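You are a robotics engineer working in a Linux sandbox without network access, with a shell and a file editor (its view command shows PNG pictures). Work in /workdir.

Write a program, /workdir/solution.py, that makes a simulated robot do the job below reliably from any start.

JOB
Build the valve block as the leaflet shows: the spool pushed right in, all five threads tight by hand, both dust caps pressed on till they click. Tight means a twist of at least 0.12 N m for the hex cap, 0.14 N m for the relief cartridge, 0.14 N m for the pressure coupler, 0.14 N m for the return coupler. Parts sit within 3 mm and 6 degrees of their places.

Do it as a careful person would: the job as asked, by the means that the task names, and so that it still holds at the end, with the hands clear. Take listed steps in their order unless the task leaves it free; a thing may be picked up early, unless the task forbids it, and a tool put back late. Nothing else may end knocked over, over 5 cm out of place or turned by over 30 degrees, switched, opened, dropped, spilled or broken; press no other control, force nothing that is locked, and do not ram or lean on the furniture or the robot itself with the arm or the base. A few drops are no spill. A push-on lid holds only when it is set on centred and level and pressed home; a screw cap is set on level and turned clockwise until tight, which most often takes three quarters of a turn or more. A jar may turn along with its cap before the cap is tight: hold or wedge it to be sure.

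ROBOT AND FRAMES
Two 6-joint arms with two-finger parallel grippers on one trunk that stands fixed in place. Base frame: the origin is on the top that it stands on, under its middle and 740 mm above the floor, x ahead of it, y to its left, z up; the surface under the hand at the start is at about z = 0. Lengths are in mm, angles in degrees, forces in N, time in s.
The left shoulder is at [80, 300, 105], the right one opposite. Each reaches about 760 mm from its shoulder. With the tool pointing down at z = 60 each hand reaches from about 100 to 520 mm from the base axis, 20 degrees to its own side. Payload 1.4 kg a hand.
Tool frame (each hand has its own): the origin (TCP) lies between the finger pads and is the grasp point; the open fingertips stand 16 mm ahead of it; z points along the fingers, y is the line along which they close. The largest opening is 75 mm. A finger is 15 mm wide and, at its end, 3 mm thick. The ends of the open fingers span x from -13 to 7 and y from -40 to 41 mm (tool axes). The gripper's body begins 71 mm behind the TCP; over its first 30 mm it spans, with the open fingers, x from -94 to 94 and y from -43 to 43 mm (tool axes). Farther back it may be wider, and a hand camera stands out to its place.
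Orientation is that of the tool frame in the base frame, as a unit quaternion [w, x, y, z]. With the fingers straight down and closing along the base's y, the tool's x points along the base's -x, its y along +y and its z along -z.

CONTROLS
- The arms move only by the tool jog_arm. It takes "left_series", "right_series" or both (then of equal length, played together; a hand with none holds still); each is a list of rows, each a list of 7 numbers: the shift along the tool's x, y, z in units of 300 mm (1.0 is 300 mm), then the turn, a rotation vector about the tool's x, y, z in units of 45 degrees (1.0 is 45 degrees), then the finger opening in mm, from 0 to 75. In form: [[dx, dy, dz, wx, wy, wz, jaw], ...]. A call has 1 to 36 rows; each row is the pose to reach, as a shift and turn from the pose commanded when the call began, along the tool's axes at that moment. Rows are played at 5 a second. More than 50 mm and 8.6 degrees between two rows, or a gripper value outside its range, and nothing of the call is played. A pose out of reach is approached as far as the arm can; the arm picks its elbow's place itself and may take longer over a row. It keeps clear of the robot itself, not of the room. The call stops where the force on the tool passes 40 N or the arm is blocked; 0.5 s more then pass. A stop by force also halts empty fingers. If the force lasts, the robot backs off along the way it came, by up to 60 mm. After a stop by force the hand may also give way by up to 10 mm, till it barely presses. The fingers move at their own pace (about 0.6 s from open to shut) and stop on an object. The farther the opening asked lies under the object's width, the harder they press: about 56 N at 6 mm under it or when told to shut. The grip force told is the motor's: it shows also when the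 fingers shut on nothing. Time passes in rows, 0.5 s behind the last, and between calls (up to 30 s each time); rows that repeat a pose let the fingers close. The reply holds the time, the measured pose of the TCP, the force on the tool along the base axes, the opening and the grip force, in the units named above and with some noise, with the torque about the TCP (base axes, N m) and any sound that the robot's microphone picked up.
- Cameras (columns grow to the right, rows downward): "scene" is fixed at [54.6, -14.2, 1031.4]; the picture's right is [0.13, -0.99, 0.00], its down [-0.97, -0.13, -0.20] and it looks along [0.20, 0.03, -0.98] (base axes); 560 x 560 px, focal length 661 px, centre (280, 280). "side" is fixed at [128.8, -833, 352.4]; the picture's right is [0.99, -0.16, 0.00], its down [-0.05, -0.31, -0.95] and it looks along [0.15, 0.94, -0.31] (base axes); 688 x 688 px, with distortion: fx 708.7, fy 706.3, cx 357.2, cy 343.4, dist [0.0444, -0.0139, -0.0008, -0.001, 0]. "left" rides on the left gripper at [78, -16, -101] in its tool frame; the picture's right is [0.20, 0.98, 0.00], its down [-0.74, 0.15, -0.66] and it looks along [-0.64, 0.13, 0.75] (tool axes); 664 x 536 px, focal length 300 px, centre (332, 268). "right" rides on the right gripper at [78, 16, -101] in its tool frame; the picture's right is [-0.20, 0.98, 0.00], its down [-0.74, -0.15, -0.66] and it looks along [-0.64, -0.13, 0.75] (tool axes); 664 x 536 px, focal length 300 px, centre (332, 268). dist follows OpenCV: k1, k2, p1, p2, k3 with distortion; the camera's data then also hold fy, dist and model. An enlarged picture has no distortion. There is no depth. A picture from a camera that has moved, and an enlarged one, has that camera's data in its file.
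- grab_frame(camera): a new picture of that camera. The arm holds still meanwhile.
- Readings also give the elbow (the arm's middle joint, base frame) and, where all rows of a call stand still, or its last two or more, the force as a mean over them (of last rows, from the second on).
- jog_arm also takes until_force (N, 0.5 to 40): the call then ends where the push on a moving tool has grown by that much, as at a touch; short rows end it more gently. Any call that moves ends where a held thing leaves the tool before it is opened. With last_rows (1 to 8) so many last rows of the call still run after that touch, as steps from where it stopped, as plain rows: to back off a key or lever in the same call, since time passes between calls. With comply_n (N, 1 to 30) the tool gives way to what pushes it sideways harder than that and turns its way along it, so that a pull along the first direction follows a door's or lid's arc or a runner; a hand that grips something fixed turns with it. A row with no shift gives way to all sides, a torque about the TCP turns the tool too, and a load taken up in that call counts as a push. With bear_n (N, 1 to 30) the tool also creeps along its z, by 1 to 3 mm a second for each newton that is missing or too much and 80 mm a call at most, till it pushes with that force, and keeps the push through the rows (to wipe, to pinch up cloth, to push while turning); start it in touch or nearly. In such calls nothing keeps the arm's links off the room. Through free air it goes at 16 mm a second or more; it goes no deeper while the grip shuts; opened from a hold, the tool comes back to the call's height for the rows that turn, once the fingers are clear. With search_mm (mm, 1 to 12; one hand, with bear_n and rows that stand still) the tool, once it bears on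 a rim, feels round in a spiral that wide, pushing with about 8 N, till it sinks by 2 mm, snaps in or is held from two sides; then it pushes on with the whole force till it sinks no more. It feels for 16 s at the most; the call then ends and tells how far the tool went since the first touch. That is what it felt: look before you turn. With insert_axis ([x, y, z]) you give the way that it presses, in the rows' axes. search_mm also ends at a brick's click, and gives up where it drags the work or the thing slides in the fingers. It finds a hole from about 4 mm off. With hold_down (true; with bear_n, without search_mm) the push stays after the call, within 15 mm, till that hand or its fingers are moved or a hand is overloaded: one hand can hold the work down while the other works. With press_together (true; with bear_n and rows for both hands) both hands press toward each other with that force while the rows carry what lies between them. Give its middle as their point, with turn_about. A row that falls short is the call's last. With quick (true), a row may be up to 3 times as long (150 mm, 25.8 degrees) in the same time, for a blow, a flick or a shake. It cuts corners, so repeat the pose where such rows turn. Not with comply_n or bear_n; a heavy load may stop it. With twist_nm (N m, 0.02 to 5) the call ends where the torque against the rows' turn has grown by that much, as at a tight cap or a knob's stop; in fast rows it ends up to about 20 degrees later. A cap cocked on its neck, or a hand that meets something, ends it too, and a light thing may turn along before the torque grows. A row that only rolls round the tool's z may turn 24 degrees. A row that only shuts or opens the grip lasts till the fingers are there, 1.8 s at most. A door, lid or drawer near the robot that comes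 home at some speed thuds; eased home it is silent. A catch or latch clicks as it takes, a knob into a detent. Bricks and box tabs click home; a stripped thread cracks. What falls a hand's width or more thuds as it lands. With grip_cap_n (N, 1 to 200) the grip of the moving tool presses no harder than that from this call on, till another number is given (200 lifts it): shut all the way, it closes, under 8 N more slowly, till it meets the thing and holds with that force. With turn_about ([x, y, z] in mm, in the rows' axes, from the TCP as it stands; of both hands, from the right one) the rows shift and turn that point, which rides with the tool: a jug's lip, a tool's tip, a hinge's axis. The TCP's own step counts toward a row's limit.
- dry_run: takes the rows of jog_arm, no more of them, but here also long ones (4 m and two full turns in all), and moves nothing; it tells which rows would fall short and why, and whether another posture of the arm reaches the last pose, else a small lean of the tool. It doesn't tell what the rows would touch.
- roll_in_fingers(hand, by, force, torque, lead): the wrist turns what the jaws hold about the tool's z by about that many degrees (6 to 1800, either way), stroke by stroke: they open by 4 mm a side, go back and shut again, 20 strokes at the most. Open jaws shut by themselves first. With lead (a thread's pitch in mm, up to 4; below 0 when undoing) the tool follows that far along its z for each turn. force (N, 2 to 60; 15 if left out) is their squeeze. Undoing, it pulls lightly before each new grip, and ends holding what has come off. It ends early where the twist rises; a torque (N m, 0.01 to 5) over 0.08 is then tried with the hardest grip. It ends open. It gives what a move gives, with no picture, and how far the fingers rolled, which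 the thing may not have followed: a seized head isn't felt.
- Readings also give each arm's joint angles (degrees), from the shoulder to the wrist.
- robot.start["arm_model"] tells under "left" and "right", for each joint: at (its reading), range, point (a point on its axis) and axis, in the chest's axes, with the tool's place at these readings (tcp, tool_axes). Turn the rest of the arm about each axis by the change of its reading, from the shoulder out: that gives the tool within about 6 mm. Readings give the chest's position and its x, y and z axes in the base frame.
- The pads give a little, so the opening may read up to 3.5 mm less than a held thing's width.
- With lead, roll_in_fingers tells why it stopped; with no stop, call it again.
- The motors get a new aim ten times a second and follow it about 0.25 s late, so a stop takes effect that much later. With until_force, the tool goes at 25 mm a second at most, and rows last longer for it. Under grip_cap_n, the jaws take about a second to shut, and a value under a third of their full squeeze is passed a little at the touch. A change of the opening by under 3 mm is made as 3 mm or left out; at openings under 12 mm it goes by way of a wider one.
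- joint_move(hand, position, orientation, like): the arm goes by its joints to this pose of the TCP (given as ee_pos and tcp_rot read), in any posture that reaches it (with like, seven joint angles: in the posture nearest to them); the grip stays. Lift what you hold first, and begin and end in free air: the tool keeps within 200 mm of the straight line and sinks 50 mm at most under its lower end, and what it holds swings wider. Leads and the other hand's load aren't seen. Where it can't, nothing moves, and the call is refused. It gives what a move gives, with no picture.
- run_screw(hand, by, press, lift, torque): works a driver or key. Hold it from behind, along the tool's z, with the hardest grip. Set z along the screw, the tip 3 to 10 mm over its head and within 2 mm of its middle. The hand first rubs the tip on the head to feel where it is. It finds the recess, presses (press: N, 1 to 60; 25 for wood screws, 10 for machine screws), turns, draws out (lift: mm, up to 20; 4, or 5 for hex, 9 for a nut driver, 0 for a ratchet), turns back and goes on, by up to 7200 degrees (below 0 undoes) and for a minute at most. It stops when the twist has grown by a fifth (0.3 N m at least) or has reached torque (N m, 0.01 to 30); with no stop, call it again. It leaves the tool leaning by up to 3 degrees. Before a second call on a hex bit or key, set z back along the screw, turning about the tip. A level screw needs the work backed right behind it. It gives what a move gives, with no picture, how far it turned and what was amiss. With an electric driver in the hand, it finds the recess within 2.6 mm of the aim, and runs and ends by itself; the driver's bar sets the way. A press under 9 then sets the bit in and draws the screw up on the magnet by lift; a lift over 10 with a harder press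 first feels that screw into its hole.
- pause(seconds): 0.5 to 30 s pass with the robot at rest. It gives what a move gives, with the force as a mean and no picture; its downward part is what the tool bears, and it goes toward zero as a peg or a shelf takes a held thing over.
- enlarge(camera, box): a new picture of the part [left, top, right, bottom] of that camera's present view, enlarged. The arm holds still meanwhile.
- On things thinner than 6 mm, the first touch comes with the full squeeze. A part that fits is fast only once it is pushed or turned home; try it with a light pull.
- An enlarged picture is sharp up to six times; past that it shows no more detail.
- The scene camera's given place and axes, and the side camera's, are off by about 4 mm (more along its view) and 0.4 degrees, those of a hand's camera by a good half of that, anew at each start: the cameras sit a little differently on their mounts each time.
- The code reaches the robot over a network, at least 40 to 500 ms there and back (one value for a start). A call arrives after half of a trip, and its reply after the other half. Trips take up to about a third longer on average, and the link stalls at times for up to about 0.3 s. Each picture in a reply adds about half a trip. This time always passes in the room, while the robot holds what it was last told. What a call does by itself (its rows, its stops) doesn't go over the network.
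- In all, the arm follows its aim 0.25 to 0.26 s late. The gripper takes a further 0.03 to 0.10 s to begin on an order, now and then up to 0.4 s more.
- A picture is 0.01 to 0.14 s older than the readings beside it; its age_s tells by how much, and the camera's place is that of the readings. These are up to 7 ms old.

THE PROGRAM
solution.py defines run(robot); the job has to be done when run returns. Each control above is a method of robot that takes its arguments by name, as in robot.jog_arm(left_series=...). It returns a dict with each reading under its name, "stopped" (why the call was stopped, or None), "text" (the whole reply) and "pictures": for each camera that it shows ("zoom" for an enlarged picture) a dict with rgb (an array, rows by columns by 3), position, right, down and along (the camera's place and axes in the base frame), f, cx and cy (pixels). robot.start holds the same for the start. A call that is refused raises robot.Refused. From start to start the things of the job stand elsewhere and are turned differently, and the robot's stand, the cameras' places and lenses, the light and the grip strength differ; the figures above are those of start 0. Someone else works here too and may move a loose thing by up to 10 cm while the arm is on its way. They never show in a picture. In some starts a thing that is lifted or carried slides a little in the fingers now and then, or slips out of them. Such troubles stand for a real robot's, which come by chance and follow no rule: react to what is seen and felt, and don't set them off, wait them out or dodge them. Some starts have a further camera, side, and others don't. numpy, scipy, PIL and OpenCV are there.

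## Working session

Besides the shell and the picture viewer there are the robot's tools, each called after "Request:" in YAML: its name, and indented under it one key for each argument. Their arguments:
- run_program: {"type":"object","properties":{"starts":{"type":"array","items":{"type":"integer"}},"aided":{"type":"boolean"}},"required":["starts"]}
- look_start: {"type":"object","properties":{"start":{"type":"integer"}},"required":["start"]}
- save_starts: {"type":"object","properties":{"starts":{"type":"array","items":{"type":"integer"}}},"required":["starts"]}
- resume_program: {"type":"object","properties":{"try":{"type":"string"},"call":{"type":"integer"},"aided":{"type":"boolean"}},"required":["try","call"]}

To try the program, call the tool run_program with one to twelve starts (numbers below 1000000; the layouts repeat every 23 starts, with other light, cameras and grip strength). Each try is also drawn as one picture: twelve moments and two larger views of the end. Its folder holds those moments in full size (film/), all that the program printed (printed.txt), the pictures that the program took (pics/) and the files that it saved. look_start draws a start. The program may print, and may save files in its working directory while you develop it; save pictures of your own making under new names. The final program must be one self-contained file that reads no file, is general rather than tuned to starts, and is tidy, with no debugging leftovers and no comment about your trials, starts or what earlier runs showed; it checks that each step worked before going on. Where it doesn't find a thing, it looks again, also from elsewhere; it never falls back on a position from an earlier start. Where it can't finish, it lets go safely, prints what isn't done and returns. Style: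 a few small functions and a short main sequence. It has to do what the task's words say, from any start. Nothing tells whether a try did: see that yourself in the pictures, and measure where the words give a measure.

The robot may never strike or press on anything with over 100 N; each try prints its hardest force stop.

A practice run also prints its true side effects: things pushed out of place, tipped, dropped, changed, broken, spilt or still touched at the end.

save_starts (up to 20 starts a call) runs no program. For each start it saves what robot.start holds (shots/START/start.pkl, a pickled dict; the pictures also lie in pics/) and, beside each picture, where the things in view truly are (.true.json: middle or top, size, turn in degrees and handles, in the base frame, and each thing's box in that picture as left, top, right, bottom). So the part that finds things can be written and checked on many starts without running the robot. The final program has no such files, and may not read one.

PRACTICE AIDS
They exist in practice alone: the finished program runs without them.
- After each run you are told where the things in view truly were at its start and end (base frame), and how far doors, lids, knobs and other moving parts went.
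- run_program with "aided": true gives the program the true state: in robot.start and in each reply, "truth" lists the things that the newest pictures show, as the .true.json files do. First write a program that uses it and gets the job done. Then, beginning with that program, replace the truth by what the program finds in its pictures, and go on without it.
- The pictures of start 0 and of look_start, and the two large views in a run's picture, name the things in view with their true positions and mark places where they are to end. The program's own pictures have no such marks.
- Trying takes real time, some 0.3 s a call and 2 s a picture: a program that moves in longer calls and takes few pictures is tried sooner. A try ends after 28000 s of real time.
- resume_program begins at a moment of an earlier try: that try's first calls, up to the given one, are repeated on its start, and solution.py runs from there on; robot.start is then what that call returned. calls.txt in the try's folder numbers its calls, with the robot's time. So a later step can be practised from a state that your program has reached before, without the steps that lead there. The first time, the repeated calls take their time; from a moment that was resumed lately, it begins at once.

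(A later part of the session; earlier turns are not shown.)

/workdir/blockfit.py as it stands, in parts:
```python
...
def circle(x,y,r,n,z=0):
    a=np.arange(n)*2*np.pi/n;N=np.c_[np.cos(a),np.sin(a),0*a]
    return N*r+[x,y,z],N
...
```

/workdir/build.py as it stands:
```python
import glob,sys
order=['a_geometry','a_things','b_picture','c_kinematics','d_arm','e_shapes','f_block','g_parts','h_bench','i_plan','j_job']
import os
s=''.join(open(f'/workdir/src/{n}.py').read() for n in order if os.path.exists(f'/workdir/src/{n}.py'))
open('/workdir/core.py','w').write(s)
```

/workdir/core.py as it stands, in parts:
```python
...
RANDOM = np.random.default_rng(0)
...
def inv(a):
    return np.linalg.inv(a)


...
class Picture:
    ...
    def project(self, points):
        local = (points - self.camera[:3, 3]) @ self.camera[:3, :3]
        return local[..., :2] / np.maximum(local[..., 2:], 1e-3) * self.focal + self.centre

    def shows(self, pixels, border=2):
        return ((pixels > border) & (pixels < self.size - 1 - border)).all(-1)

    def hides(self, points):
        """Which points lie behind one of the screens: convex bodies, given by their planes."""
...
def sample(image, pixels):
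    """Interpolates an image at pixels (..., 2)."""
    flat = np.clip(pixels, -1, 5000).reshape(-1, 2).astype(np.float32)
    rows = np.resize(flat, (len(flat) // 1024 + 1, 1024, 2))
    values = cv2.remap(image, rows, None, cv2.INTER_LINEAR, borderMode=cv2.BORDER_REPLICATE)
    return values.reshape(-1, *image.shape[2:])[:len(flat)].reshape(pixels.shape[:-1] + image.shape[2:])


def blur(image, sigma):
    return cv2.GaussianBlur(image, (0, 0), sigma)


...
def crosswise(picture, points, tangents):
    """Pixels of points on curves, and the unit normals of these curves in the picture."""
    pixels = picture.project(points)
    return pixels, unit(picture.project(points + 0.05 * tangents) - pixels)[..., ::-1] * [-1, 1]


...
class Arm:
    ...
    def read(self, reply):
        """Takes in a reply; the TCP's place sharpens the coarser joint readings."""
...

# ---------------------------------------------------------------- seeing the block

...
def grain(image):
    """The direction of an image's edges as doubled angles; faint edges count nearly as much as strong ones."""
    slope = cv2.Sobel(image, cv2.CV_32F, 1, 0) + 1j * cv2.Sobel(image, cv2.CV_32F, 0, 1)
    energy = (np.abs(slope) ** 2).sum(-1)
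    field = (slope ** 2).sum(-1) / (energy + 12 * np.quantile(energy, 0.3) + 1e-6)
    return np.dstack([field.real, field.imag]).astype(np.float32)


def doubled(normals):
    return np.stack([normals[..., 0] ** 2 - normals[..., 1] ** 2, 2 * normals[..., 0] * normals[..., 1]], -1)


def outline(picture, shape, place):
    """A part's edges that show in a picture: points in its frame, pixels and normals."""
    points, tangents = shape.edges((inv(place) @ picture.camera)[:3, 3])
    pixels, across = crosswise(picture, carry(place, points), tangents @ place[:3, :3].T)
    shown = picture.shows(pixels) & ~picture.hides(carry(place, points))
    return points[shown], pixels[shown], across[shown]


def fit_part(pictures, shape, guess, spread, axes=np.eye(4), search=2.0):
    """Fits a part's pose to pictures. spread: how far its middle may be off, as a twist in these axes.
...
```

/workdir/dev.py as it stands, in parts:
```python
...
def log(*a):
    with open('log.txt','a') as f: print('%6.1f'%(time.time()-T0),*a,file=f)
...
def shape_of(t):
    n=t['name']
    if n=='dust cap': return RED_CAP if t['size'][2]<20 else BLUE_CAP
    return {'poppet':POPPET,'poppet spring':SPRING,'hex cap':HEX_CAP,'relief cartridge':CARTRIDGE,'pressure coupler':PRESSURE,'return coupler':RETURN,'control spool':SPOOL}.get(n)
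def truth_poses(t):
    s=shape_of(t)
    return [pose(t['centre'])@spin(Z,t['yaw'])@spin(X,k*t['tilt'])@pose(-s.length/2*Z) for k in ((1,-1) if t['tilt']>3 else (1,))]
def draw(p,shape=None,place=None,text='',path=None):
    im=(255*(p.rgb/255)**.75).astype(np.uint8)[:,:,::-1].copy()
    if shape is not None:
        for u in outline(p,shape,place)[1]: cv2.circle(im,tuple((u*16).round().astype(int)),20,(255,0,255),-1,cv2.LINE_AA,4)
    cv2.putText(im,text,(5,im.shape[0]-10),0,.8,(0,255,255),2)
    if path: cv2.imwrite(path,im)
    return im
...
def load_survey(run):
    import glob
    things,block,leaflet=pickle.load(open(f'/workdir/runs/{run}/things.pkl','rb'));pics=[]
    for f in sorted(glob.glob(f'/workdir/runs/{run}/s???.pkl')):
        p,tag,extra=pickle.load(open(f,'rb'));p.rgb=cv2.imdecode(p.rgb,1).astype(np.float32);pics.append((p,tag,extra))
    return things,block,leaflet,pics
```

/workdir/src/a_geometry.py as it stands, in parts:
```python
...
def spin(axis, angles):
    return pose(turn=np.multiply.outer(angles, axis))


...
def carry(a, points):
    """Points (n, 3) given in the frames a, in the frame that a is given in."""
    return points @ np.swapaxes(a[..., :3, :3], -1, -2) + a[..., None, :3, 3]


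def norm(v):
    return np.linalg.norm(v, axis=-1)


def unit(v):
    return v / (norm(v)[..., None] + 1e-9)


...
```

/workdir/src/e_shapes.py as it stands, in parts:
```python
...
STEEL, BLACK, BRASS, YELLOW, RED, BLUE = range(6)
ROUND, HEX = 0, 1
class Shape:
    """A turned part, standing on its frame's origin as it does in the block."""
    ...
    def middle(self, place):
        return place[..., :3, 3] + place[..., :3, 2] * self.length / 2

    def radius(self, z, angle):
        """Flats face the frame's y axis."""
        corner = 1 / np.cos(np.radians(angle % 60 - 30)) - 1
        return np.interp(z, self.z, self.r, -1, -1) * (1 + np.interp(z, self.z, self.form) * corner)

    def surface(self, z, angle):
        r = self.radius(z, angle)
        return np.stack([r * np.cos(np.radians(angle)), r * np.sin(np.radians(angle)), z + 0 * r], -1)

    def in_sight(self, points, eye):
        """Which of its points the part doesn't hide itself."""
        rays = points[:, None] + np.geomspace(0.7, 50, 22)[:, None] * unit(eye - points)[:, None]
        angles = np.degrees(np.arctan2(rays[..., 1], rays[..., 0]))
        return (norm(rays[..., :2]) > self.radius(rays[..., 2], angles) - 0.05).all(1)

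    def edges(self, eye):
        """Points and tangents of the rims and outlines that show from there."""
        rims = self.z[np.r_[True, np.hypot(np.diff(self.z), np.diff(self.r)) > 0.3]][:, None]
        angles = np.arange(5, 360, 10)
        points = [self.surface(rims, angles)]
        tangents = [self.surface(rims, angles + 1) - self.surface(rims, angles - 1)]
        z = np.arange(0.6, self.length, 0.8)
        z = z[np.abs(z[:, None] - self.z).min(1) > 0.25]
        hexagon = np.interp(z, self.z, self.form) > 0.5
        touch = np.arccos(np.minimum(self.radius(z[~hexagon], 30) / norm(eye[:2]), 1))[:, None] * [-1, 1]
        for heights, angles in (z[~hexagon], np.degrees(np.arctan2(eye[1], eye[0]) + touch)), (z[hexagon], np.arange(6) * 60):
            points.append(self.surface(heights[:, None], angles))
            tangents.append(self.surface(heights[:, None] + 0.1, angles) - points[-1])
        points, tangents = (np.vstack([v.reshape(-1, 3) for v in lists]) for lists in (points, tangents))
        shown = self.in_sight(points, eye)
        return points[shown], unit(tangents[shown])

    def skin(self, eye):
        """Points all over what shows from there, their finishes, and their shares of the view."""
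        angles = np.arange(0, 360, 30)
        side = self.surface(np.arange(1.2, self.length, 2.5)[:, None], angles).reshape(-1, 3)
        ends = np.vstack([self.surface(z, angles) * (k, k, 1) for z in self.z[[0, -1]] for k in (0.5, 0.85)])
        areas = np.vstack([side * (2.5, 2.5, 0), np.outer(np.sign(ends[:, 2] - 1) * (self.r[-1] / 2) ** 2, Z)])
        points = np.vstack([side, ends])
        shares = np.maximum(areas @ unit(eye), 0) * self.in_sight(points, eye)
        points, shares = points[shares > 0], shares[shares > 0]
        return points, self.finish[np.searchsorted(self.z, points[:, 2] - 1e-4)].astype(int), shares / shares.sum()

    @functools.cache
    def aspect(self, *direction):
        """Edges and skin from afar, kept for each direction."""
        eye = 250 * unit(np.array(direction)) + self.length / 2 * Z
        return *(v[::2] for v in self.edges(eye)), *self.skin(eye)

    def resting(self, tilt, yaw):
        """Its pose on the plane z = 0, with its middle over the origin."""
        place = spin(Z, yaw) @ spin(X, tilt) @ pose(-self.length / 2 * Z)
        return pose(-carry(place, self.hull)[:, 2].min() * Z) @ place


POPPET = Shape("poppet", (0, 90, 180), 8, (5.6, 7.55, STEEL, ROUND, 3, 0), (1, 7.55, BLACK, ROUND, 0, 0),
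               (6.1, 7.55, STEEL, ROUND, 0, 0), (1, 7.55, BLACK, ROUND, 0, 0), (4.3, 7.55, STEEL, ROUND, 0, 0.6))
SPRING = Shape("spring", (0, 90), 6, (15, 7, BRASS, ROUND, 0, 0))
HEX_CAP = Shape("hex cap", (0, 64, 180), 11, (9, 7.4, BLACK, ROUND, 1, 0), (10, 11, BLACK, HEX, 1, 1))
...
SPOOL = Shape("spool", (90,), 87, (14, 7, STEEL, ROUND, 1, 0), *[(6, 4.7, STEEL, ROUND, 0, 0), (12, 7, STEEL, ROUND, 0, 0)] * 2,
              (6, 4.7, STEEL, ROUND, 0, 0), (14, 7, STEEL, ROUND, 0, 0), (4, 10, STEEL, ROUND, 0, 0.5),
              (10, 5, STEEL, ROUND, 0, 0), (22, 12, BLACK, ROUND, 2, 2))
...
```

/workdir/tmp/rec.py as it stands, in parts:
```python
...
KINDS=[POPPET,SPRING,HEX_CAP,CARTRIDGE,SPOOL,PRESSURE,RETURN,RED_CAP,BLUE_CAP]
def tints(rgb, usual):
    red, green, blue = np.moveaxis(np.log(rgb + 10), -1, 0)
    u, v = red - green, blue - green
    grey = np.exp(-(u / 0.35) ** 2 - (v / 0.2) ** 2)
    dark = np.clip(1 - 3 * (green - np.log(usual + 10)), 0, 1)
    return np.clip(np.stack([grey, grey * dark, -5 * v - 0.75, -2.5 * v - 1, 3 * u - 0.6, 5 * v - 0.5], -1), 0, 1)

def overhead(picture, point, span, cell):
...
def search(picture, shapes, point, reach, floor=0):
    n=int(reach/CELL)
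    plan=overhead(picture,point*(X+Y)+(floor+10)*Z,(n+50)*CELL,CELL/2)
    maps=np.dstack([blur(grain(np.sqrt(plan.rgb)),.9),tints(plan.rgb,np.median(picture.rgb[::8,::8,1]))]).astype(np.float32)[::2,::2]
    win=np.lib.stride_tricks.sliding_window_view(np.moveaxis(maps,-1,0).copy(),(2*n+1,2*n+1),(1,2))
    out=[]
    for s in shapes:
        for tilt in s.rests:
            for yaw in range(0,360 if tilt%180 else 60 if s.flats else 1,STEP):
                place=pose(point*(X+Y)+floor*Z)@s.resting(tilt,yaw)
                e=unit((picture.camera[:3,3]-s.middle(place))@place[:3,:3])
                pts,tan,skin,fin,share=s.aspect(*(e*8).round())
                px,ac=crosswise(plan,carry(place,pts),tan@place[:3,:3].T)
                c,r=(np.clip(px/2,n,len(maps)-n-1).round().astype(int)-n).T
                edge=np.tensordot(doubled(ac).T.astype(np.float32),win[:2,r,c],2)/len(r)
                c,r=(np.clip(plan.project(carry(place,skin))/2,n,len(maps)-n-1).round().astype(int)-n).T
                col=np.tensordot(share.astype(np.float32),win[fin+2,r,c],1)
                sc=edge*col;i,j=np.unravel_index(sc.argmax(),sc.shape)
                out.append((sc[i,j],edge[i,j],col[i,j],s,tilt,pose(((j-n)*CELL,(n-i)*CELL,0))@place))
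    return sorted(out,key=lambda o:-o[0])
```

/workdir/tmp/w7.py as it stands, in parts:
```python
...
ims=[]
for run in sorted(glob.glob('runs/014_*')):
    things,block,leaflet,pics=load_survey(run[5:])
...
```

View /workdir/tmp/o.png

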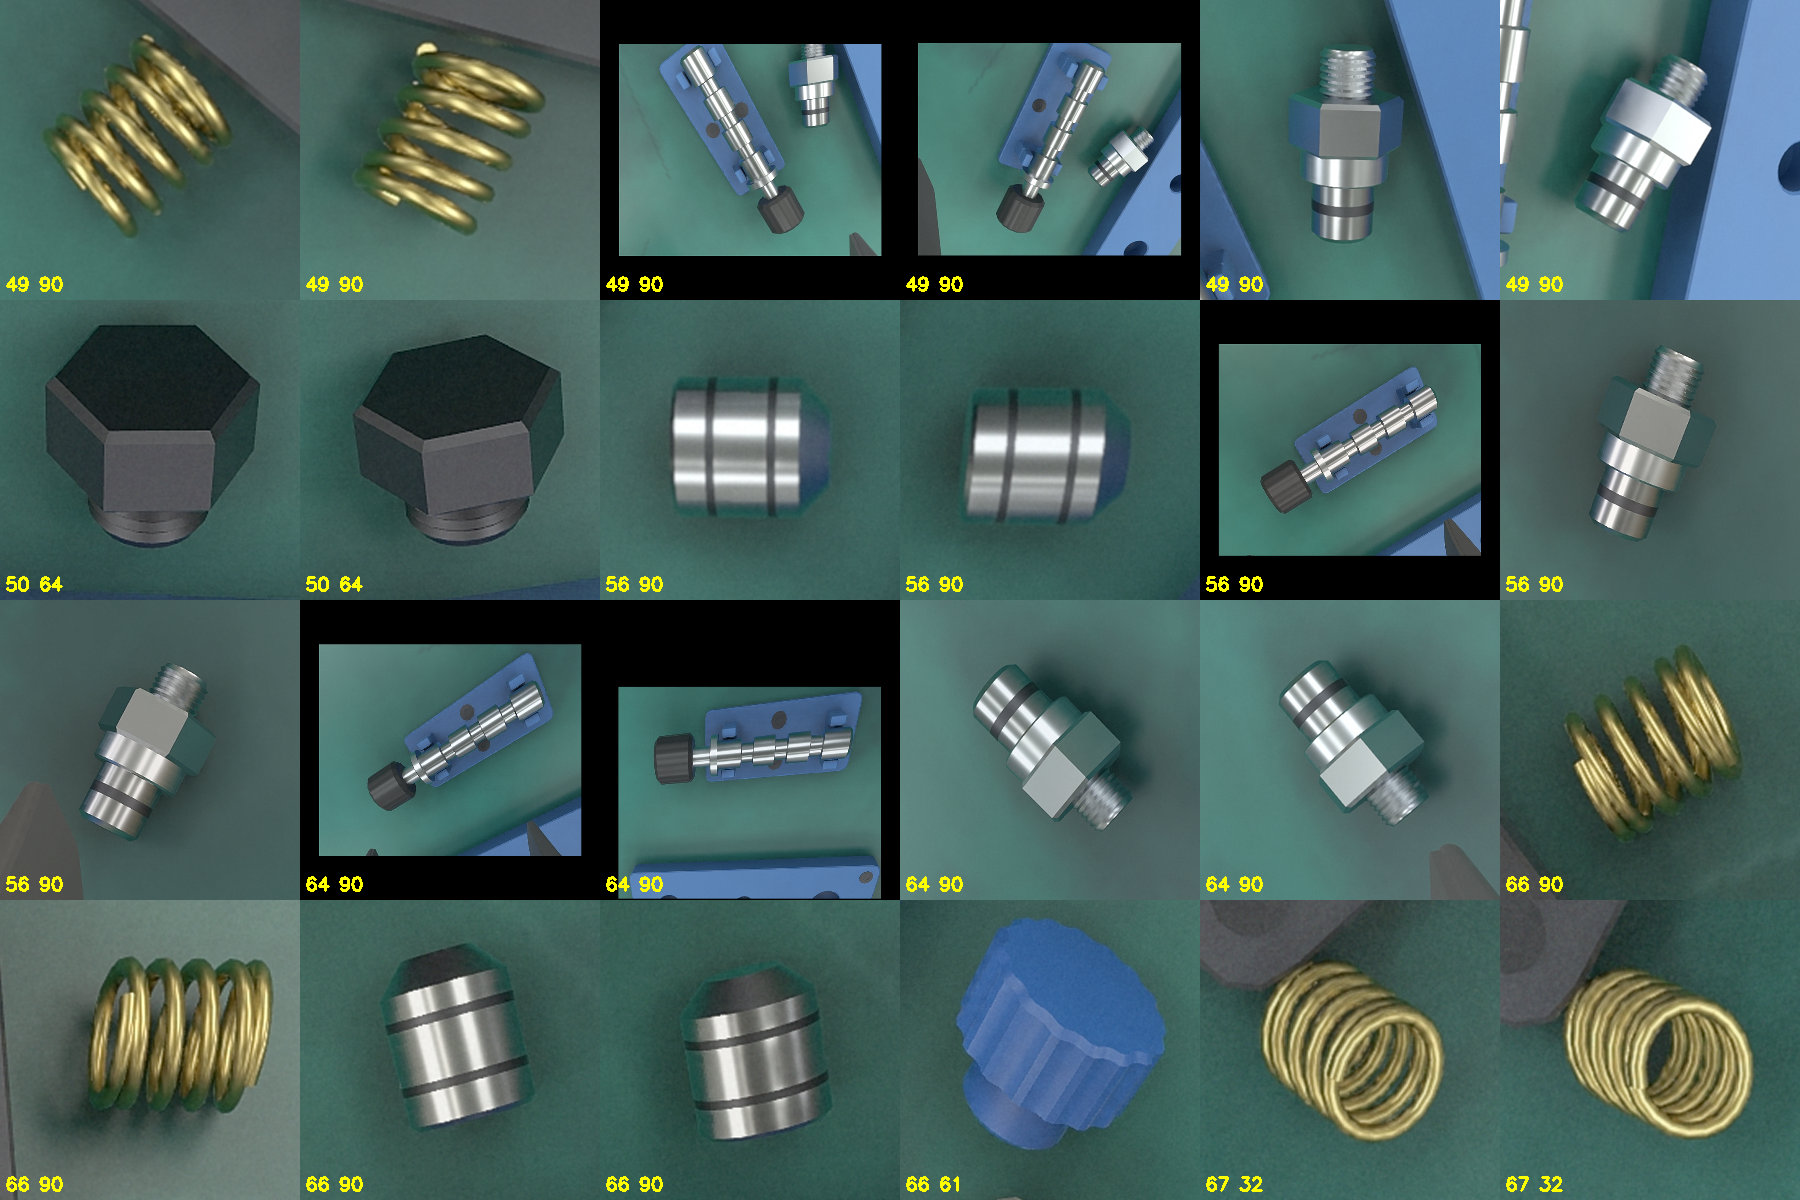

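```bash
cd /workdir; python3 - <<'E'
s=open('src/e_shapes.py').read()
s=s.replace('''tangents = [self.surface(rims, angles + 1) - self.surface(rims, angles - 1)]''','''tangents = [self.surface(rims, angles + 5) - self.surface(rims, angles - 5)]''')
s=s.replace('''tangents.append(self.surface(heights[:, None] + 0.1, angles) - points[-1])''','''tangents.append(8 * (self.surface(heights[:, None] + 0.1, angles) - points[-1]))''')
s=s.replace('return points[shown], unit(tangents[shown])','return points[shown], tangents[shown]')
s=s.replace('self.radius(z[~hexagon], 30) / norm(eye[:2]), 1)','self.radius(z[~hexagon], 30) / (norm(eye[:2]) + 1e-6), 1)')
s=s.replace('(5.6, 7.55, STEEL, ROUND, 3, 0), (1, 7.55, BLACK, ROUND, 0, 0),\n               (6.1,','(5.8, 7.55, STEEL, ROUND, 3.4, 0), (1, 7.55, BLACK, ROUND, 0, 0),\n               (6,').replace('(4.3, 7.55','(4.2, 7.55')
s=s.replace('SPRING = Shape("spring", (0, 90), 6, (15, 7, BRASS, ROUND, 0, 0))','SPRING = Shape("spring", (0, 30, 60, 90), 6, *[(3, 7, BRASS, ROUND, 0, 0)] * 5)')
s=s.replace('''rims = self.z[np.r_[True, np.hypot(np.diff(self.z), np.diff(self.r)) > 0.3]][:, None]''','''rims = self.z[np.r_[True, np.hypot(np.diff(self.z), np.diff(self.r)) > 0.3]][:, None]''')
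open('src/e_shapes.py','w').write(s)
E
python3 build.py; cat > tmp/w8.py <<'E'
from rec import *
def feats(p,s,place):
    c=s.middle(place);plan=overhead(p,c,s.length/2+26,.3);eye=(inv(place)@p.camera)[:3,3]
    pts,tan=s.edges(eye);px,ac=crosswise(plan,carry(place,pts),tan@place[:3,:3].T);w=norm(plan.project(carry(place,pts+tan))-px)*.3
    ok=p.shows(p.project(carry(place,pts)))&~p.hides(carry(place,pts));w=w*ok
    im=blur(np.sqrt(plan.rgb),.7);G=grain(im);g=(sample(G,px)*doubled(ac)).sum(1)
    d=norm(sample(im,px+1.5*ac)-sample(im,px-1.5*ac));d2=norm(sample(im,px+1.5*ac[:,::-1]*[1,-1])-sample(im,px-1.5*ac[:,::-1]*[1,-1]))
    T=tints(plan.rgb,np.median(p.rgb[::8,::8,1])).astype(np.float32);sk,fin,sh=s.skin(eye);u=plan.project(carry(place,sk)).round().astype(int).clip(0,len(T)-1);col=sh@T[u[:,1],u[:,0],fin]
    mask=np.zeros(T.shape[:2],np.uint8);R=plan.project(carry(place,s.surface(s.z[:,None],np.arange(0,360,15)))).round().astype(np.int32)
    for a,b in zip(R,R[1:]): cv2.fillConvexPoly(mask,cv2.convexHull(np.vstack([a,b])),1)
    out=cv2.distanceTransform(1-mask,cv2.DIST_L2,3)*.3;ins=cv2.distanceTransform(mask,cv2.DIST_L2,3)*.3;sil=sample(ins,px)<.8
    ring=(out>1)&(out<4);sl=np.sqrt((cv2.Sobel(im,5,1,0)**2+cv2.Sobel(im,5,0,1)**2).sum(-1))/8/.3
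    E=sl**2/(sl**2+.6**2);main=np.bincount(fin,sh).argmax()
    m=lambda v,k:(v*w)[k].sum()/(w[k].sum()+5)
    dd=d**2/(d**2+.4**2)
    return dict(gs=m(g,sil),gi=m(g,~sil),g=m(g,sil|True),gp=m(np.maximum(g,0),sil|True),ds=m(dd,sil),di=m(dd,~sil),L=w.sum(),Ls=w[sil].sum(),col=col,area=mask.sum()*.09,ringE=E[ring].mean(),ringC=T[ring,main].mean(),inE=E[ins>1].mean())
import rec;rec.CELL=1.0;rec.STEP=10
rows=[]
for run in sorted(glob.glob('runs/014_*'))[int(sys.argv[1])::2]:
    things,block,leaflet,pics=load_survey(run[5:])
    for k,(p,i,c) in enumerate(pics):
        t=things[i];s=shape_of(t);floor=11 if s is SPOOL else (8.5 if c[2]>17 else 0) if s else c[2]
        r=search(p,KINDS,c+RANDOM.uniform(-5,5,3),12 if s else 25,floor);chosen=[]
        for h in r:
            if h[0]<.06 or any(o[3] is h[3] and o[4]==h[4] and o[5][:3,2]@h[5][:3,2]>.5 for o in chosen) or sum(o[3] is h[3] for o in chosen)>=(6 if h[3] is s else 2): continue
            chosen.append(h)
        for h in chosen:
            f,met=fit_part([p],h[3],h[5],(2,2,1,4,4,6),search=2)
            ax=max(abs(g[:3,2]@f[:3,2]) if t['tilt']>80 else g[:3,2]@f[:3,2] for g in truth_poses(t)) if s else 0
            rows.append(dict(run=run[-2:],k=k,true=s.name if s else None,shape=h[3].name,tilt=h[4],ttilt=t.get('tilt'),place=f,coarse=h[:3],met=met,d=norm(h[3].middle(f)-c),ang=np.degrees(np.arccos(min(ax,1))),**feats(p,h[3],f)))
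pickle.dump(rows,open('tmp/rows%s.pkl'%sys.argv[1],'wb'))
E
time (python3 tmp/w8.py 0 & python3 tmp/w8.py 1; wait)
cat > tmp/w9.py <<'E'
import pickle,numpy as np,collections
rows=pickle.load(open('/workdir/tmp/rows0.pkl','rb'))+pickle.load(open('/workdir/tmp/rows1.pkl','rb'))
G=collections.defaultdict(list)
for r in rows: G[r['run'],r['k']].append(r)
for g in G.values():
    good=[r for r in g if r['shape']==r['true'] and r['d']<3.5 and r['ang']<12]
    best=max(good,key=lambda r:r['g']) if good else None
    for r in g: r['ok']=any(r is x for x in good) and (r['shape']=='spring' or r['place'][:3,2]@best['place'][:3,2]>0)
if __name__=='__main__':
    print(len(G),len(rows),'no good:',[(k,g[0]['true'],g[0]['ttilt']) for k,g in G.items() if g[0]['true'] and not any(r['ok'] for r in g)])
    K='g gs gi gp ds di col ringE ringC inE L area'.split()
    for n in sorted({r['shape'] for r in rows}):
        for name,sel,q in (('ok',lambda r:r['ok'],(.03,.5)),('other',lambda r:r['true']!=n,(.5,.97)),('pose',lambda r:r['true']==n and not r['ok'],(.5,.97))):
            R=[r for r in rows if r['shape']==n and sel(r)]
            if R: print(n[:6].ljust(6),name.ljust(5),'%3d'%len(R),' '.join(k+' %d/%d'%tuple(np.quantile([r[k] for r in R],q)*(100 if k not in('L','area') else 1)) for k in K))
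E
python3 tmp/w9.py
```

```text
158 1411 no good: [(('49', 2), 'spring', 0), (('56', 8), 'hex cap', 0), (('66', 14), 'blue dust cap', 61), (('50', 10), 'hex cap', 64), (('50', 11), 'hex cap', 64), (('67', 18), 'spring', 32), (('67', 19), 'spring', 32)]
blue d ok      8 g 58/71 gs 64/72 gi 48/65 gp 59/71 ds 87/91 di 66/85 col 96/99 ringE 13/17 ringC 0/0 inE 13/15 L 166/206 area 586/622
blue d other  61 g 20/38 gs 16/40 gi 22/62 gp 27/40 ds 34/65 di 48/70 col 75/100 ringE 22/59 ringC 54/100 inE 34/71 L 200/252 area 597/808
blue d pose   45 g 28/48 gs 41/72 gi 4/24 gp 30/49 ds 64/90 di 16/52 col 94/99 ringE 22/32 ringC 3/27 inE 17/46 L 190/250 area 602/660
hex ca ok     21 g 87/90 gs 86/89 gi 79/85 gp 87/90 ds 88/91 di 79/85 col 76/86 ringE 13/16 ringC 1/8 inE 15/20 L 155/193 area 462/486
hex ca other 168 g 21/35 gs 17/34 gi 20/47 gp 28/42 ds 40/67 di 52/75 col 36/93 ringE 26/56 ringC 18/89 inE 48/79 L 203/313 area 475/568
hex ca pose  120 g 20/47 gs 32/79 gi 8/35 gp 25/49 ds 52/88 di 25/44 col 80/96 ringE 24/35 ringC 13/28 inE 21/37 L 205/311 area 478/666
poppet ok     21 g 53/75 gs 52/73 gi 52/74 gp 57/76 ds 69/82 di 73/85 col 60/78 ringE 17/24 ringC 2/13 inE 11/25 L 143/202 area 203/230
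poppet other 207 g 36/85 gs 33/91 gi 34/71 gp 41/85 ds 61/94 di 59/84 col 80/97 ringE 32/64 ringC 45/98 inE 43/84 L 191/232 area 233/348
poppet pose  104 g 24/67 gs 34/83 gi 13/48 gp 30/68 ds 58/91 di 36/82 col 66/92 ringE 25/45 ringC 15/37 inE 29/89 L 161/209 area 282/320
pressu ok     12 g 36/48 gs 42/63 gi 31/38 gp 48/59 ds 70/82 di 72/78 col 60/67 ringE 11/23 ringC 9/17 inE 56/62 L 346/372 area 887/910
pressu other 150 g 13/30 gs 12/32 gi 13/45 gp 21/40 ds 33/61 di 30/67 col 54/97 ringE 23/49 ringC 29/95 inE 27/61 L 364/438 area 898/1079
pressu pose   36 g 14/23 gs 12/30 gi 16/32 gp 27/32 ds 40/56 di 50/60 col 51/68 ringE 29/44 ringC 25/52 inE 50/65 L 371/443 area 907/1058
red du ok      8 g 72/86 gs 81/87 gi 53/83 gp 73/87 ds 87/92 di 62/82 col 92/97 ringE 18/22 ringC 0/0 inE 13/18 L 125/186 area 487/540
red du pose   40 g 36/92 gs 41/91 gi 24/79 gp 39/92 ds 59/94 di 46/80 col 93/99 ringE 27/40 ringC 14/36 inE 19/23 L 124/134 area 497/611
relief ok     11 g 44/74 gs 42/75 gi 44/72 gp 55/76 ds 67/89 di 72/90 col 59/69 ringE 16/19 ringC 10/25 inE 51/59 L 441/488 area 1277/1295
relief other  89 g 14/24 gs 11/23 gi 16/33 gp 23/33 ds 29/51 di 34/57 col 55/81 ringE 20/49 ringC 36/96 inE 28/56 L 474/592 area 1294/1538
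relief pose   20 g 19/41 gs 12/40 gi 26/46 gp 30/54 ds 36/64 di 56/73 col 46/73 ringE 29/41 ringC 31/71 inE 51/59 L 501/603 area 1295/1531
return ok     11 g 40/56 gs 49/74 gi 26/41 gp 52/66 ds 79/88 di 75/79 col 90/96 ringE 11/15 ringC 0/0 inE 64/69 L 405/442 area 1449/1474
return pose   32 g 17/25 gs 7/28 gi 25/43 gp 29/37 ds 28/54 di 46/63 col 46/86 ringE 30/38 ringC 25/37 inE 40/64 L 444/496 area 1486/1657
spool  ok     10 g 40/54 gs 50/68 gi 25/36 gp 51/64 ds 76/89 di 83/85 col 73/79 ringE 21/27 ringC 4/8 inE 73/76 L 531/561 area 1707/1758
spool  other  64 g 12/25 gs 13/32 gi 12/33 gp 21/36 ds 31/51 di 24/55 col 60/95 ringE 20/34 ringC 52/95 inE 20/40 L 442/596 area 1759/1967
spool  pose    3 g 3/7 gs 20/21 gi -9/-5 gp 27/29 ds 50/51 di 48/51 col 56/60 ringE 43/47 ringC 35/64 inE 54/61 L 569/604 area 1979/2170
spring ok     22 g 35/75 gs 29/76 gi 0/58 gp 43/76 ds 64/87 di 0/82 col 55/76 ringE 22/25 ringC 0/0 inE 68/79 L 101/142 area 172/203
spring other  38 g 55/68 gs 37/56 gi 70/86 gp 63/75 ds 71/86 di 81/88 col 88/100 ringE 56/78 ringC 70/96 inE 75/93 L 127/164 area 232/274
spring pose  110 g 37/76 gs 42/78 gi 29/67 gp 44/77 ds 63/91 di 72/88 col 54/96 ringE 20/45 ringC 0/15 inE 76/94 L 149/166 area 264/286
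real	2m4.719s
user	3m55.531s
sys	0m5.915s
```

```bash
cd /workdir; cat > tmp/w10.py <<'E'
from rec import *
from w9 import *
SH={s.name:s for s in KINDS}
sc=lambda r:(r['gs']+r['gp'])/2*r['col']**.5*(1-r['ringC'])
show=[]
for k,g in G.items():
    g.sort(key=lambda r:-sc(r));ok=[r for r in g if r['ok']];bad=[r for r in g if not r['ok']]
    if bad and sc(bad[0])>(.85*sc(ok[0]) if ok else .3) or ok and sc(ok[0])<.36 or g[0]['true'] and not ok:
        r=bad[0];print(k,g[0]['true'],g[0]['ttilt'],'%.2f'%sc(ok[0]) if ok else '-','<',r['shape'],r['tilt'],'%.2f d%.0f a%.0f'%(sc(r),r['d'],r['ang']));show.append((k,r))
ims=[]
for k,r in show[:24]:
    p=load_survey('014_start'+k[0])[3][k[1]][0];s=SH[r['shape']];u=outline(p,s,r['place'])[1];c=(u.min(0)+u.max(0))/2;z=150/(np.ptp(u,axis=0).max()*.75)
    im=cv2.warpAffine(draw(p),np.array([[z,0,150-z*c[0]],[0,z,150-z*c[1]]]),(300,300),flags=cv2.INTER_CUBIC)
    for v in (u-c)*z+150: cv2.circle(im,tuple((v*16).round().astype(int)),18,(255,0,255),-1,cv2.LINE_AA,4)
    cv2.putText(im,'%s %d %s %.2f'%(*k,s.name[:3],sc(r)),(5,290),0,.6,(0,255,255),2);ims.append(im)
ims+=[ims[0]*0]*(-len(ims)%6)
cv2.imwrite('tmp/o.png',np.vstack([np.hstack(ims[i:i+6]) for i in range(0,len(ims),6)]))
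E
python3 tmp/w10.py
```

```text
('49', 0) poppet 0 0.70 < poppet 180 0.61 d0 a178
('49', 2) spring 0 - < spring 0 0.73 d4 a0
('49', 9) red dust cap 0 0.86 < red dust cap 180 0.89 d1 a180
('49', 16) spring 90 0.35 < spring 0 0.36 d2 a88
('56', 0) poppet 90 0.36 < poppet 0 0.32 d3 a89
('56', 6) spring 0 0.63 < spring 30 0.67 d2 a28
('56', 8) hex cap 0 - < hex cap 0 0.52 d4 a1
('56', 11) red dust cap 0 0.81 < red dust cap 180 0.89 d1 a180
('56', 19) relief cartridge 90 0.41 < poppet 0 0.35 d10 a89
('56', 20) pressure coupler 90 0.27 < poppet 180 0.17 d6 a89
('56', 21) pressure coupler 90 0.25 < hex cap 64 0.14 d9 a76
('66', 0) poppet 0 0.69 < poppet 180 0.66 d2 a177
('66', 1) spring 90 0.37 < spring 0 0.37 d2 a89
('66', 2) spring 90 0.41 < spring 60 0.37 d3 a30
('66', 6) spring 0 0.75 < spring 30 0.76 d3 a31
('66', 13) red dust cap 0 0.79 < red dust cap 180 0.88 d1 a180
('66', 14) blue dust cap 61 - < blue dust cap 61 0.74 d1 a18
('50', 1) poppet 0 0.43 < poppet 180 0.38 d3 a179
('50', 4) poppet 0 0.61 < poppet 180 0.60 d2 a177
('50', 5) poppet 0 0.38 < poppet 180 0.49 d3 a178
('50', 7) spring 0 0.68 < spring 30 0.66 d3 a29
('50', 10) hex cap 64 - < hex cap 64 0.52 d0 a32
('50', 11) hex cap 64 - < hex cap 64 0.48 d2 a33
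('50', 12) pressure coupler 90 0.32 < pressure coupler 90 0.19 d3 a5
('50', 14) red dust cap 0 0.87 < red dust cap 180 0.90 d3 a179
('50', 15) red dust cap 0 0.87 < red dust cap 180 0.90 d2 a179
('64', 2) red dust cap 0 0.90 < red dust cap 180 0.91 d1 a180
('64', 11) poppet 0 0.52 < poppet 180 0.45 d3 a178
('64', 18) pressure coupler 90 0.30 < poppet 90 0.18 d10 a89
('64', 19) pressure coupler 90 0.34 < poppet 90 0.20 d10 a89
('67', 0) poppet 0 0.69 < poppet 180 0.60 d3 a179
('67', 1) poppet 0 0.57 < poppet 180 0.59 d2 a176
('67', 2) spring 0 0.65 < spring 30 0.68 d2 a27
('67', 4) poppet 0 0.66 < poppet 180 0.59 d3 a177
('67', 5) poppet 0 0.50 < poppet 180 0.52 d2 a176
('67', 10) relief cartridge 95 0.33 < poppet 0 0.29 d11 a83
('67', 11) relief cartridge 95 0.18 < poppet 180 0.23 d15 a83
('67', 12) red dust cap 0 0.80 < red dust cap 180 0.90 d1 a180
('67', 13) red dust cap 0 0.64 < red dust cap 180 0.64 d4 a180
('67', 18) spring 32 - < spring 30 0.65 d1 a23
('67', 19) spring 32 - < spring 30 0.63 d1 a19
('67', 25) None None - < spring 30 0.53 d17 a90
```

View /workdir/tmp/o.png

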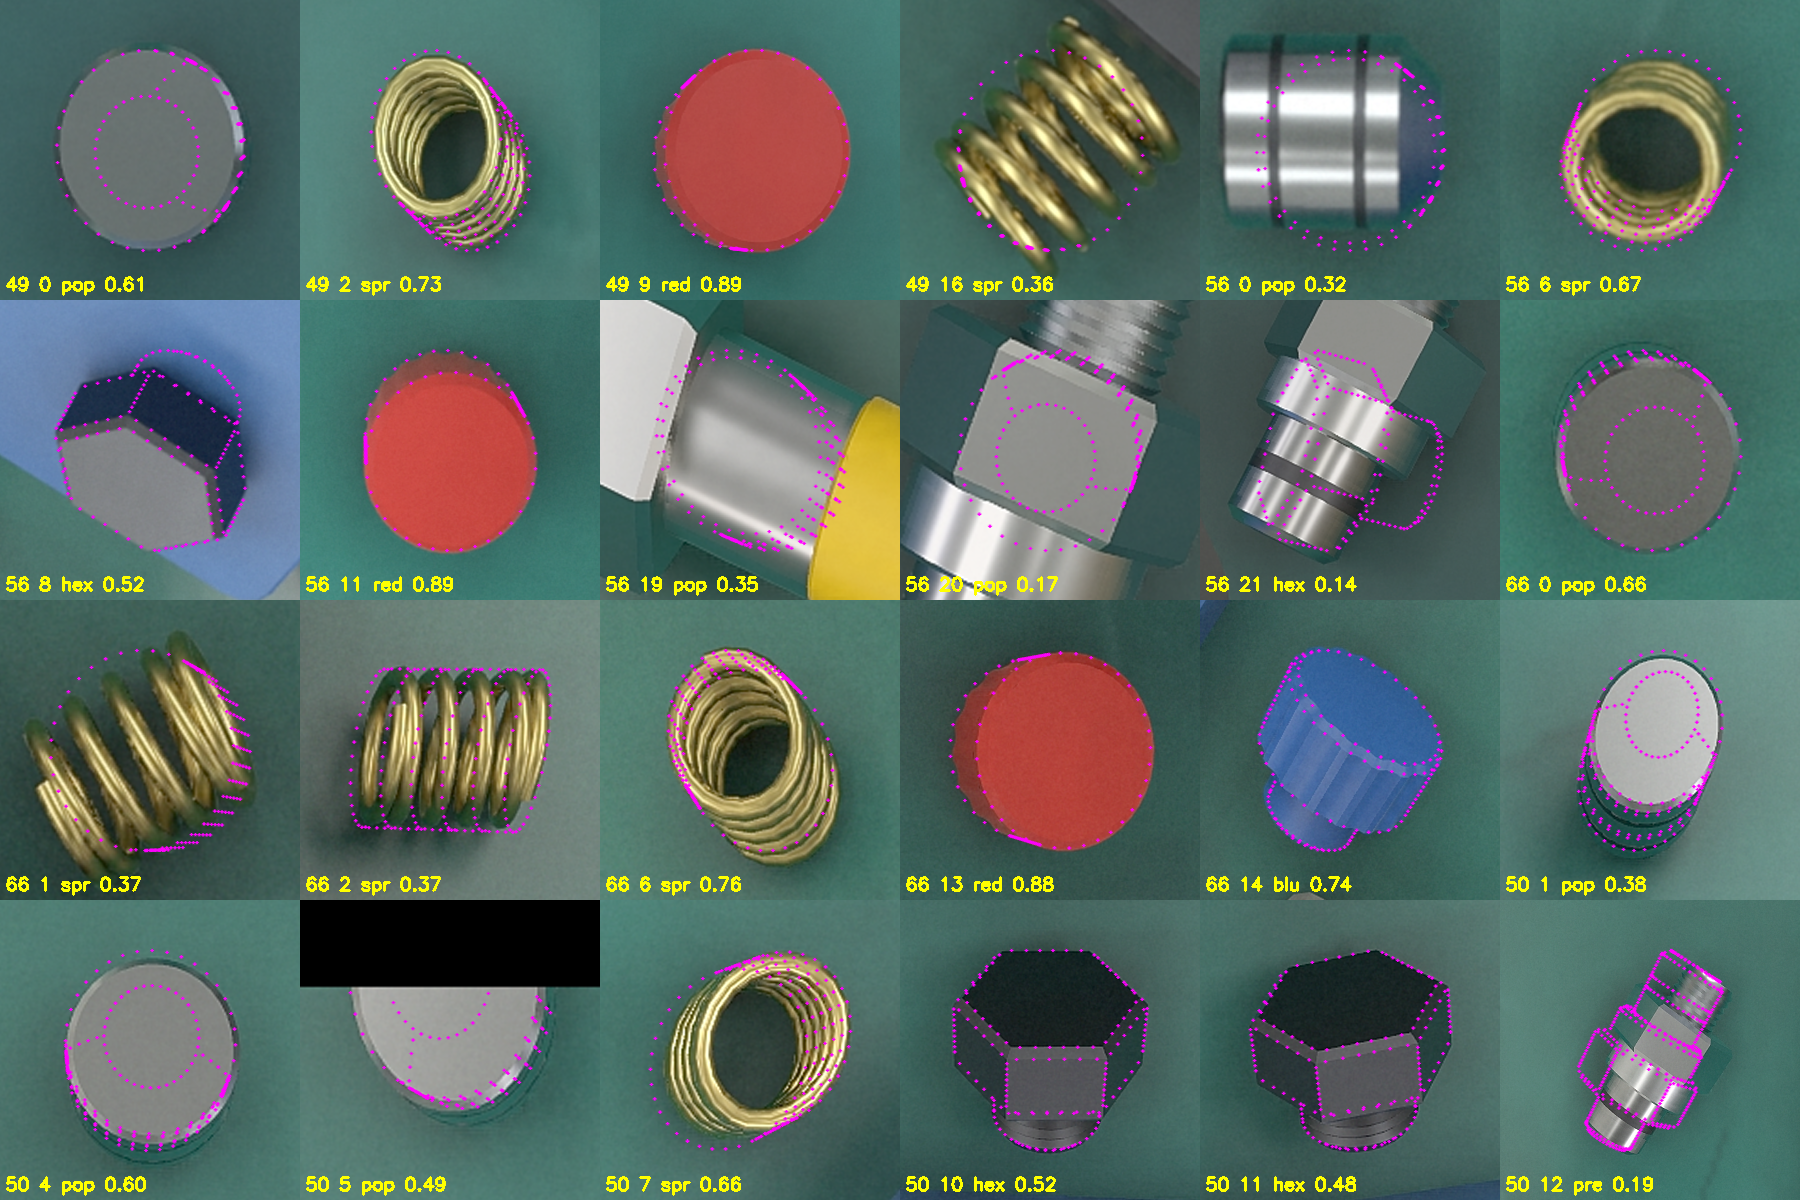

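```bash
cd /workdir; for r in runs/014*; do grep -B1 "no view" $r/log.txt | grep -v '^--' | awk '{$1="";printf "%s;",$0}' | sed 's/0\.\([0-9][0-9]\)[0-9]*/.\1/g'; echo; done; python3 - <<'E'
s=open('src/e_shapes.py').read()
a=s.index('POPPET = Shape');b=s.index('# ---------------------------------------------------------------- seeing the block') if '# ---------------------------------------------------------------- seeing the block' in s else len(s)
s=s[:a]+'''POPPET = Shape("poppet", (0, 90, 180), 8, (5.8, 7.55, STEEL, ROUND, 3.4, 0), (1, 7.55, BLACK, ROUND, 0, 0),
               (6, 7.55, STEEL, ROUND, 0, 0), (1, 7.55, BLACK, ROUND, 0, 0), (4.2, 7.55, STEEL, ROUND, 0, 0.6))
SPRING = Shape("spring", (0, 90, 30), 6, (0.01, 5, BRASS, ROUND, 0, 0), *[(3, 7, BRASS, ROUND, 0, 0)] * 5,
               (0.01, 5, BRASS, ROUND, 0, 0))
HEX_CAP = Shape("hex cap", (0, 64, 180), 11, (9, 7.4, BLACK, ROUND, 1, 0), (10, 11, BLACK, HEX, 1, 1))
CARTRIDGE = Shape("relief cartridge", (90,), 43, (4, 8.4, STEEL, ROUND, 1, 0), (2.2, 8.9, BLACK, ROUND, 0, 0),
                  (5.8, 8.4, STEEL, ROUND, 0, 0), (8, 9.3, STEEL, ROUND, 0, 0), (14, 13, STEEL, HEX, 1, 0.7),
                  (14, 9, STEEL, ROUND, 0, 0), (10, 9.5, YELLOW, ROUND, 0, 1.5))
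PRESSURE = Shape("pressure coupler", (90,), 31.5, (10, 6.4, STEEL, ROUND, 1, 0), (12, 12, STEEL, HEX, 1, 1),
                 (7, 11, STEEL, ROUND, 0, 1), (6, 8, STEEL, ROUND, 0, 0), (2.5, 8, BLACK, ROUND, 0, 0),
                 (6.5, 8, STEEL, ROUND, 0, 1.5))
RETURN = Shape("return coupler", (90,), 40, (10, 8.4, BRASS, ROUND, 1, 0), (12, 13.5, BRASS, HEX, 1.2, 0.6),
               (17, 12, BRASS, ROUND, 0, 0), (15, 14.4, BRASS, ROUND, 0.6, 0.6), (0.01, 9, BRASS, ROUND, 0, 0))
SPOOL = Shape("spool", (90,), 87, (14, 7, STEEL, ROUND, 1, 0), *[(6, 4.7, STEEL, ROUND, 0, 0), (12, 7, STEEL, ROUND, 0, 0)] * 2,
              (6, 4.7, STEEL, ROUND, 0, 0), (14, 7, STEEL, ROUND, 0, 0), (4, 10, STEEL, ROUND, 0, 0.5),
              (10, 5, STEEL, ROUND, 0, 0), (22, 12, BLACK, ROUND, 2, 2))
RED_CAP = Shape("red dust cap", (0, 90, 180), 7, (0.01, 8.5, RED, ROUND, 0, 0), (18, 11.9, RED, ROUND, 0, 1))
BLUE_CAP = Shape("blue dust cap", (0, 61, 180), 12, (10, 7.5, BLUE, ROUND, 1, 0), (12, 12.9, BLUE, ROUND, 0, 1))


'''
old=s[s.index('    def skin(self, eye):'):s.index('    def resting(self')]
new='''    def skin(self, eye):
        """Points all over what shows from there, their finishes and their shares of the view; and points round it."""
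        angles = np.arange(0, 360, 30)
        side = self.surface(np.arange(1.2, self.length, 2.5)[:, None], angles).reshape(-1, 3)
        ends = np.vstack([self.surface(z, angles) * (k, k, 1) for z in self.z[[0, -1]] for k in (0.6, 0.95)])
        areas = np.vstack([side * (2.5, 2.5, 0), np.outer(np.sign(ends[:, 2] - 1) * (self.r[-1] / 2) ** 2, Z)])
        points = np.vstack([side, ends])
        shares = np.maximum(areas @ unit(eye), 0) * self.in_sight(points, eye)
        points, shares = points[shares > 0], shares[shares > 0]
        outward = spin(unit(eye), np.arange(0, 360, 15))[:, :3, :3] @ unit(np.cross(eye, Z + 0.01))
        around = self.hull[(self.hull @ outward.T).argmax(0)] + 2.5 * outward
        return points, self.finish[np.searchsorted(self.z, points[:, 2] - 1e-4)].astype(int), shares / shares.sum(), around

    @functools.cache
    def aspect(self, *direction):
        """Edges and skin from afar, kept for each direction."""
        eye = 250 * unit(np.array(direction)) + self.length / 2 * Z
        return *(v[::2] for v in self.edges(eye)), *self.skin(eye)

'''
s=s.replace(old,new)
open('src/e_shapes.py','w').write(s)
s=open('tmp/rec.py').read()
s=s.replace('pts,tan,skin,fin,share=','pts,tan,skin,fin,share,ring=').replace("doubled(ac).T.astype(np.float32),win[:2,r,c],2)/len(r)","(doubled(ac).T*w/w.sum()).astype(np.float32),win[:2,r,c],2)").replace("                c,r=(np.clip(px/2","                w=norm(plan.project(carry(place,pts+tan))-px)\n                c,r=(np.clip(px/2")
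s=s.replace("                sc=edge*col","                c,r=(np.clip(plan.project(carry(place,ring))/2,n,len(maps)-n-1).round().astype(int)-n).T;col=np.sqrt(col)*(1-win[np.bincount(fin,share).argmax()+2,r,c].mean(0))\n                sc=edge*col")
open('tmp/rec.py','w').write(s)
s=open('tmp/w8.py').read()
s=s.replace('sk,fin,sh=s.skin(eye);','sk,fin,sh,ar=s.skin(eye);ua=plan.project(carry(place,ar)).round().astype(int).clip(0,len(T)-1);').replace('ringC=T[ring,main].mean()','ringC=T[ua[:,1],ua[:,0],main].mean()')
s=s.replace("ax=max(abs(g[:3,2]@f[:3,2]) if t['tilt']>80 else g[:3,2]@f[:3,2] for g in truth_poses(t)) if s else 0","ax=(max(abs(g[:3,2]@f[:3,2]) for g in truth_poses(t)) if t['tilt']>80 else np.cos(np.arccos(f[2,2])-np.radians(t['tilt']))) if s else 0").replace("h[0]<.06","h[0]<.05")
open('tmp/w8.py','w').write(s)
s=open('tmp/w9.py').read().replace("r['d']<3.5","r['d']<5");open('tmp/w9.py','w').write(s)
E
python3 build.py; (python3 tmp/w8.py 0 & python3 tmp/w8.py 1; wait)
cat > tmp/w11.py <<'E'
from w9 import *
import itertools
res=[]
for a,b,c,e,f in itertools.product((0,.5,1),(0,.3,.6),(0,.25,.5,.75),(.25,.5,1),(0,1,2)):
    sc=lambda r:max((r['g']*(1-a)+a*r['gp'])*(1-b)+b*r['gs'],1e-3)*r['L']**c*max(r['col'],1e-3)**e*(1-r['ringC']+1e-3)**f*(.85 if r['tilt'] in(180,30) else 1)
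    m=[]
    for k,g in G.items():
        ok=[sc(r) for r in g if r['ok']];bad=[sc(r) for r in g if not r['ok'] and not(r['shape']==r['true'] and r['d']>12)]
        if ok and bad: m.append((np.log(max(ok)/max(bad)),k,g[0]['true']))
    m.sort();res.append((sum(np.exp(-x[0]*8) for x in m),(a,b,c,e,f),m[:6]))
res.sort(key=lambda r:r[0])
for r in res[:8]+[r for r in res if r[1][:2]==(0,0)][:3]+[r for r in res if r[1][1]==0][:2]: print(round(r[0],1),r[1],[(round(float(x[0]),2),*x[1],x[2][:3]) for x in r[2][:5]])
print('no good:',[(k,g[0]['true'],g[0]['ttilt']) for k,g in G.items() if g[0]['true'] and not any(r['ok'] for r in g)])
E
python3 tmp/w11.py
```

```text
 poppet .89; poppet no view; dust cap .82; dust cap no view; dust cap .83; dust cap no view;
 control spool .91; control spool no view;
 poppet spring .87; poppet spring no view; dust cap .92; dust cap no view; control spool .90; control spool no view;
 dust cap .94; dust cap no view; poppet .77; poppet no view; poppet spring .89; poppet spring no view; relief cartridge .99; relief cartridge no view;
 poppet .91; poppet no view; dust cap .84; dust cap no view; dust cap .74; dust cap no view;
 dust cap .86; dust cap no view; return coupler .92; return coupler no view;
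26.2 (1, 0, 0.5, 0.25, 0) [(-0.3, '56', 20, 'pre'), (-0.14, '67', 19, 'spr'), (-0.14, '67', 18, 'spr'), (-0.04, '49', 17, 'spr'), (0.0, '66', 1, 'spr')]
26.8 (1, 0.3, 0.5, 0.25, 0) [(-0.31, '56', 20, 'pre'), (-0.16, '67', 19, 'spr'), (-0.12, '67', 18, 'spr'), (0.03, '66', 1, 'spr'), (0.06, '66', 4, 'pop')]
27.8 (1, 0, 0.5, 0.5, 0) [(-0.32, '56', 20, 'pre'), (-0.15, '67', 19, 'spr'), (-0.14, '67', 18, 'spr'), (-0.0, '49', 17, 'spr'), (0.03, '66', 1, 'spr')]
29.4 (1, 0.3, 0.5, 0.5, 0) [(-0.33, '56', 20, 'pre'), (-0.17, '67', 19, 'spr'), (-0.12, '67', 18, 'spr'), (0.04, '66', 4, 'pop'), (0.06, '66', 1, 'spr')]
29.8 (1, 0.3, 0.25, 0.25, 0) [(-0.33, '56', 20, 'pre'), (-0.2, '67', 19, 'spr'), (-0.13, '67', 18, 'spr'), (0.07, '56', 0, 'pop'), (0.09, '66', 1, 'spr')]
30.3 (1, 0.3, 0.75, 0.25, 0) [(-0.31, '56', 20, 'pre'), (-0.15, '49', 17, 'spr'), (-0.12, '67', 19, 'spr'), (-0.1, '67', 18, 'spr'), (-0.02, '66', 1, 'spr')]
30.6 (1, 0.3, 0.25, 0.5, 0) [(-0.33, '56', 20, 'pre'), (-0.21, '67', 19, 'spr'), (-0.14, '67', 18, 'spr'), (0.11, '66', 4, 'pop'), (0.11, '56', 0, 'pop')]
30.9 (1, 0.6, 0.5, 0.25, 0) [(-0.33, '56', 20, 'pre'), (-0.18, '67', 19, 'spr'), (-0.1, '67', 18, 'spr'), (0.04, '66', 4, 'pop'), (0.07, '66', 1, 'spr')]
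638.6 (0, 0, 0.5, 0.25, 0) [(-0.8, '56', 20, 'pre'), (-0.17, '67', 18, 'spr'), (-0.16, '67', 19, 'spr'), (0.02, '56', 0, 'pop'), (0.05, '49', 17, 'spr')]
640.0 (0, 0, 0.75, 0.25, 0) [(-0.8, '56', 20, 'pre'), (-0.18, '49', 17, 'spr'), (-0.16, '67', 18, 'spr'), (-0.12, '67', 19, 'spr'), (-0.01, '66', 4, 'pop')]
734.7 (0, 0, 0.75, 0.5, 0) [(-0.82, '56', 20, 'pre'), (-0.16, '67', 18, 'spr'), (-0.14, '49', 17, 'spr'), (-0.13, '67', 19, 'spr'), (-0.03, '66', 4, 'pop')]
26.2 (1, 0, 0.5, 0.25, 0) [(-0.3, '56', 20, 'pre'), (-0.14, '67', 19, 'spr'), (-0.14, '67', 18, 'spr'), (-0.04, '49', 17, 'spr'), (0.0, '66', 1, 'spr')]
27.8 (1, 0, 0.5, 0.5, 0) [(-0.32, '56', 20, 'pre'), (-0.15, '67', 19, 'spr'), (-0.14, '67', 18, 'spr'), (-0.0, '49', 17, 'spr'), (0.03, '66', 1, 'spr')]
no good: []
```

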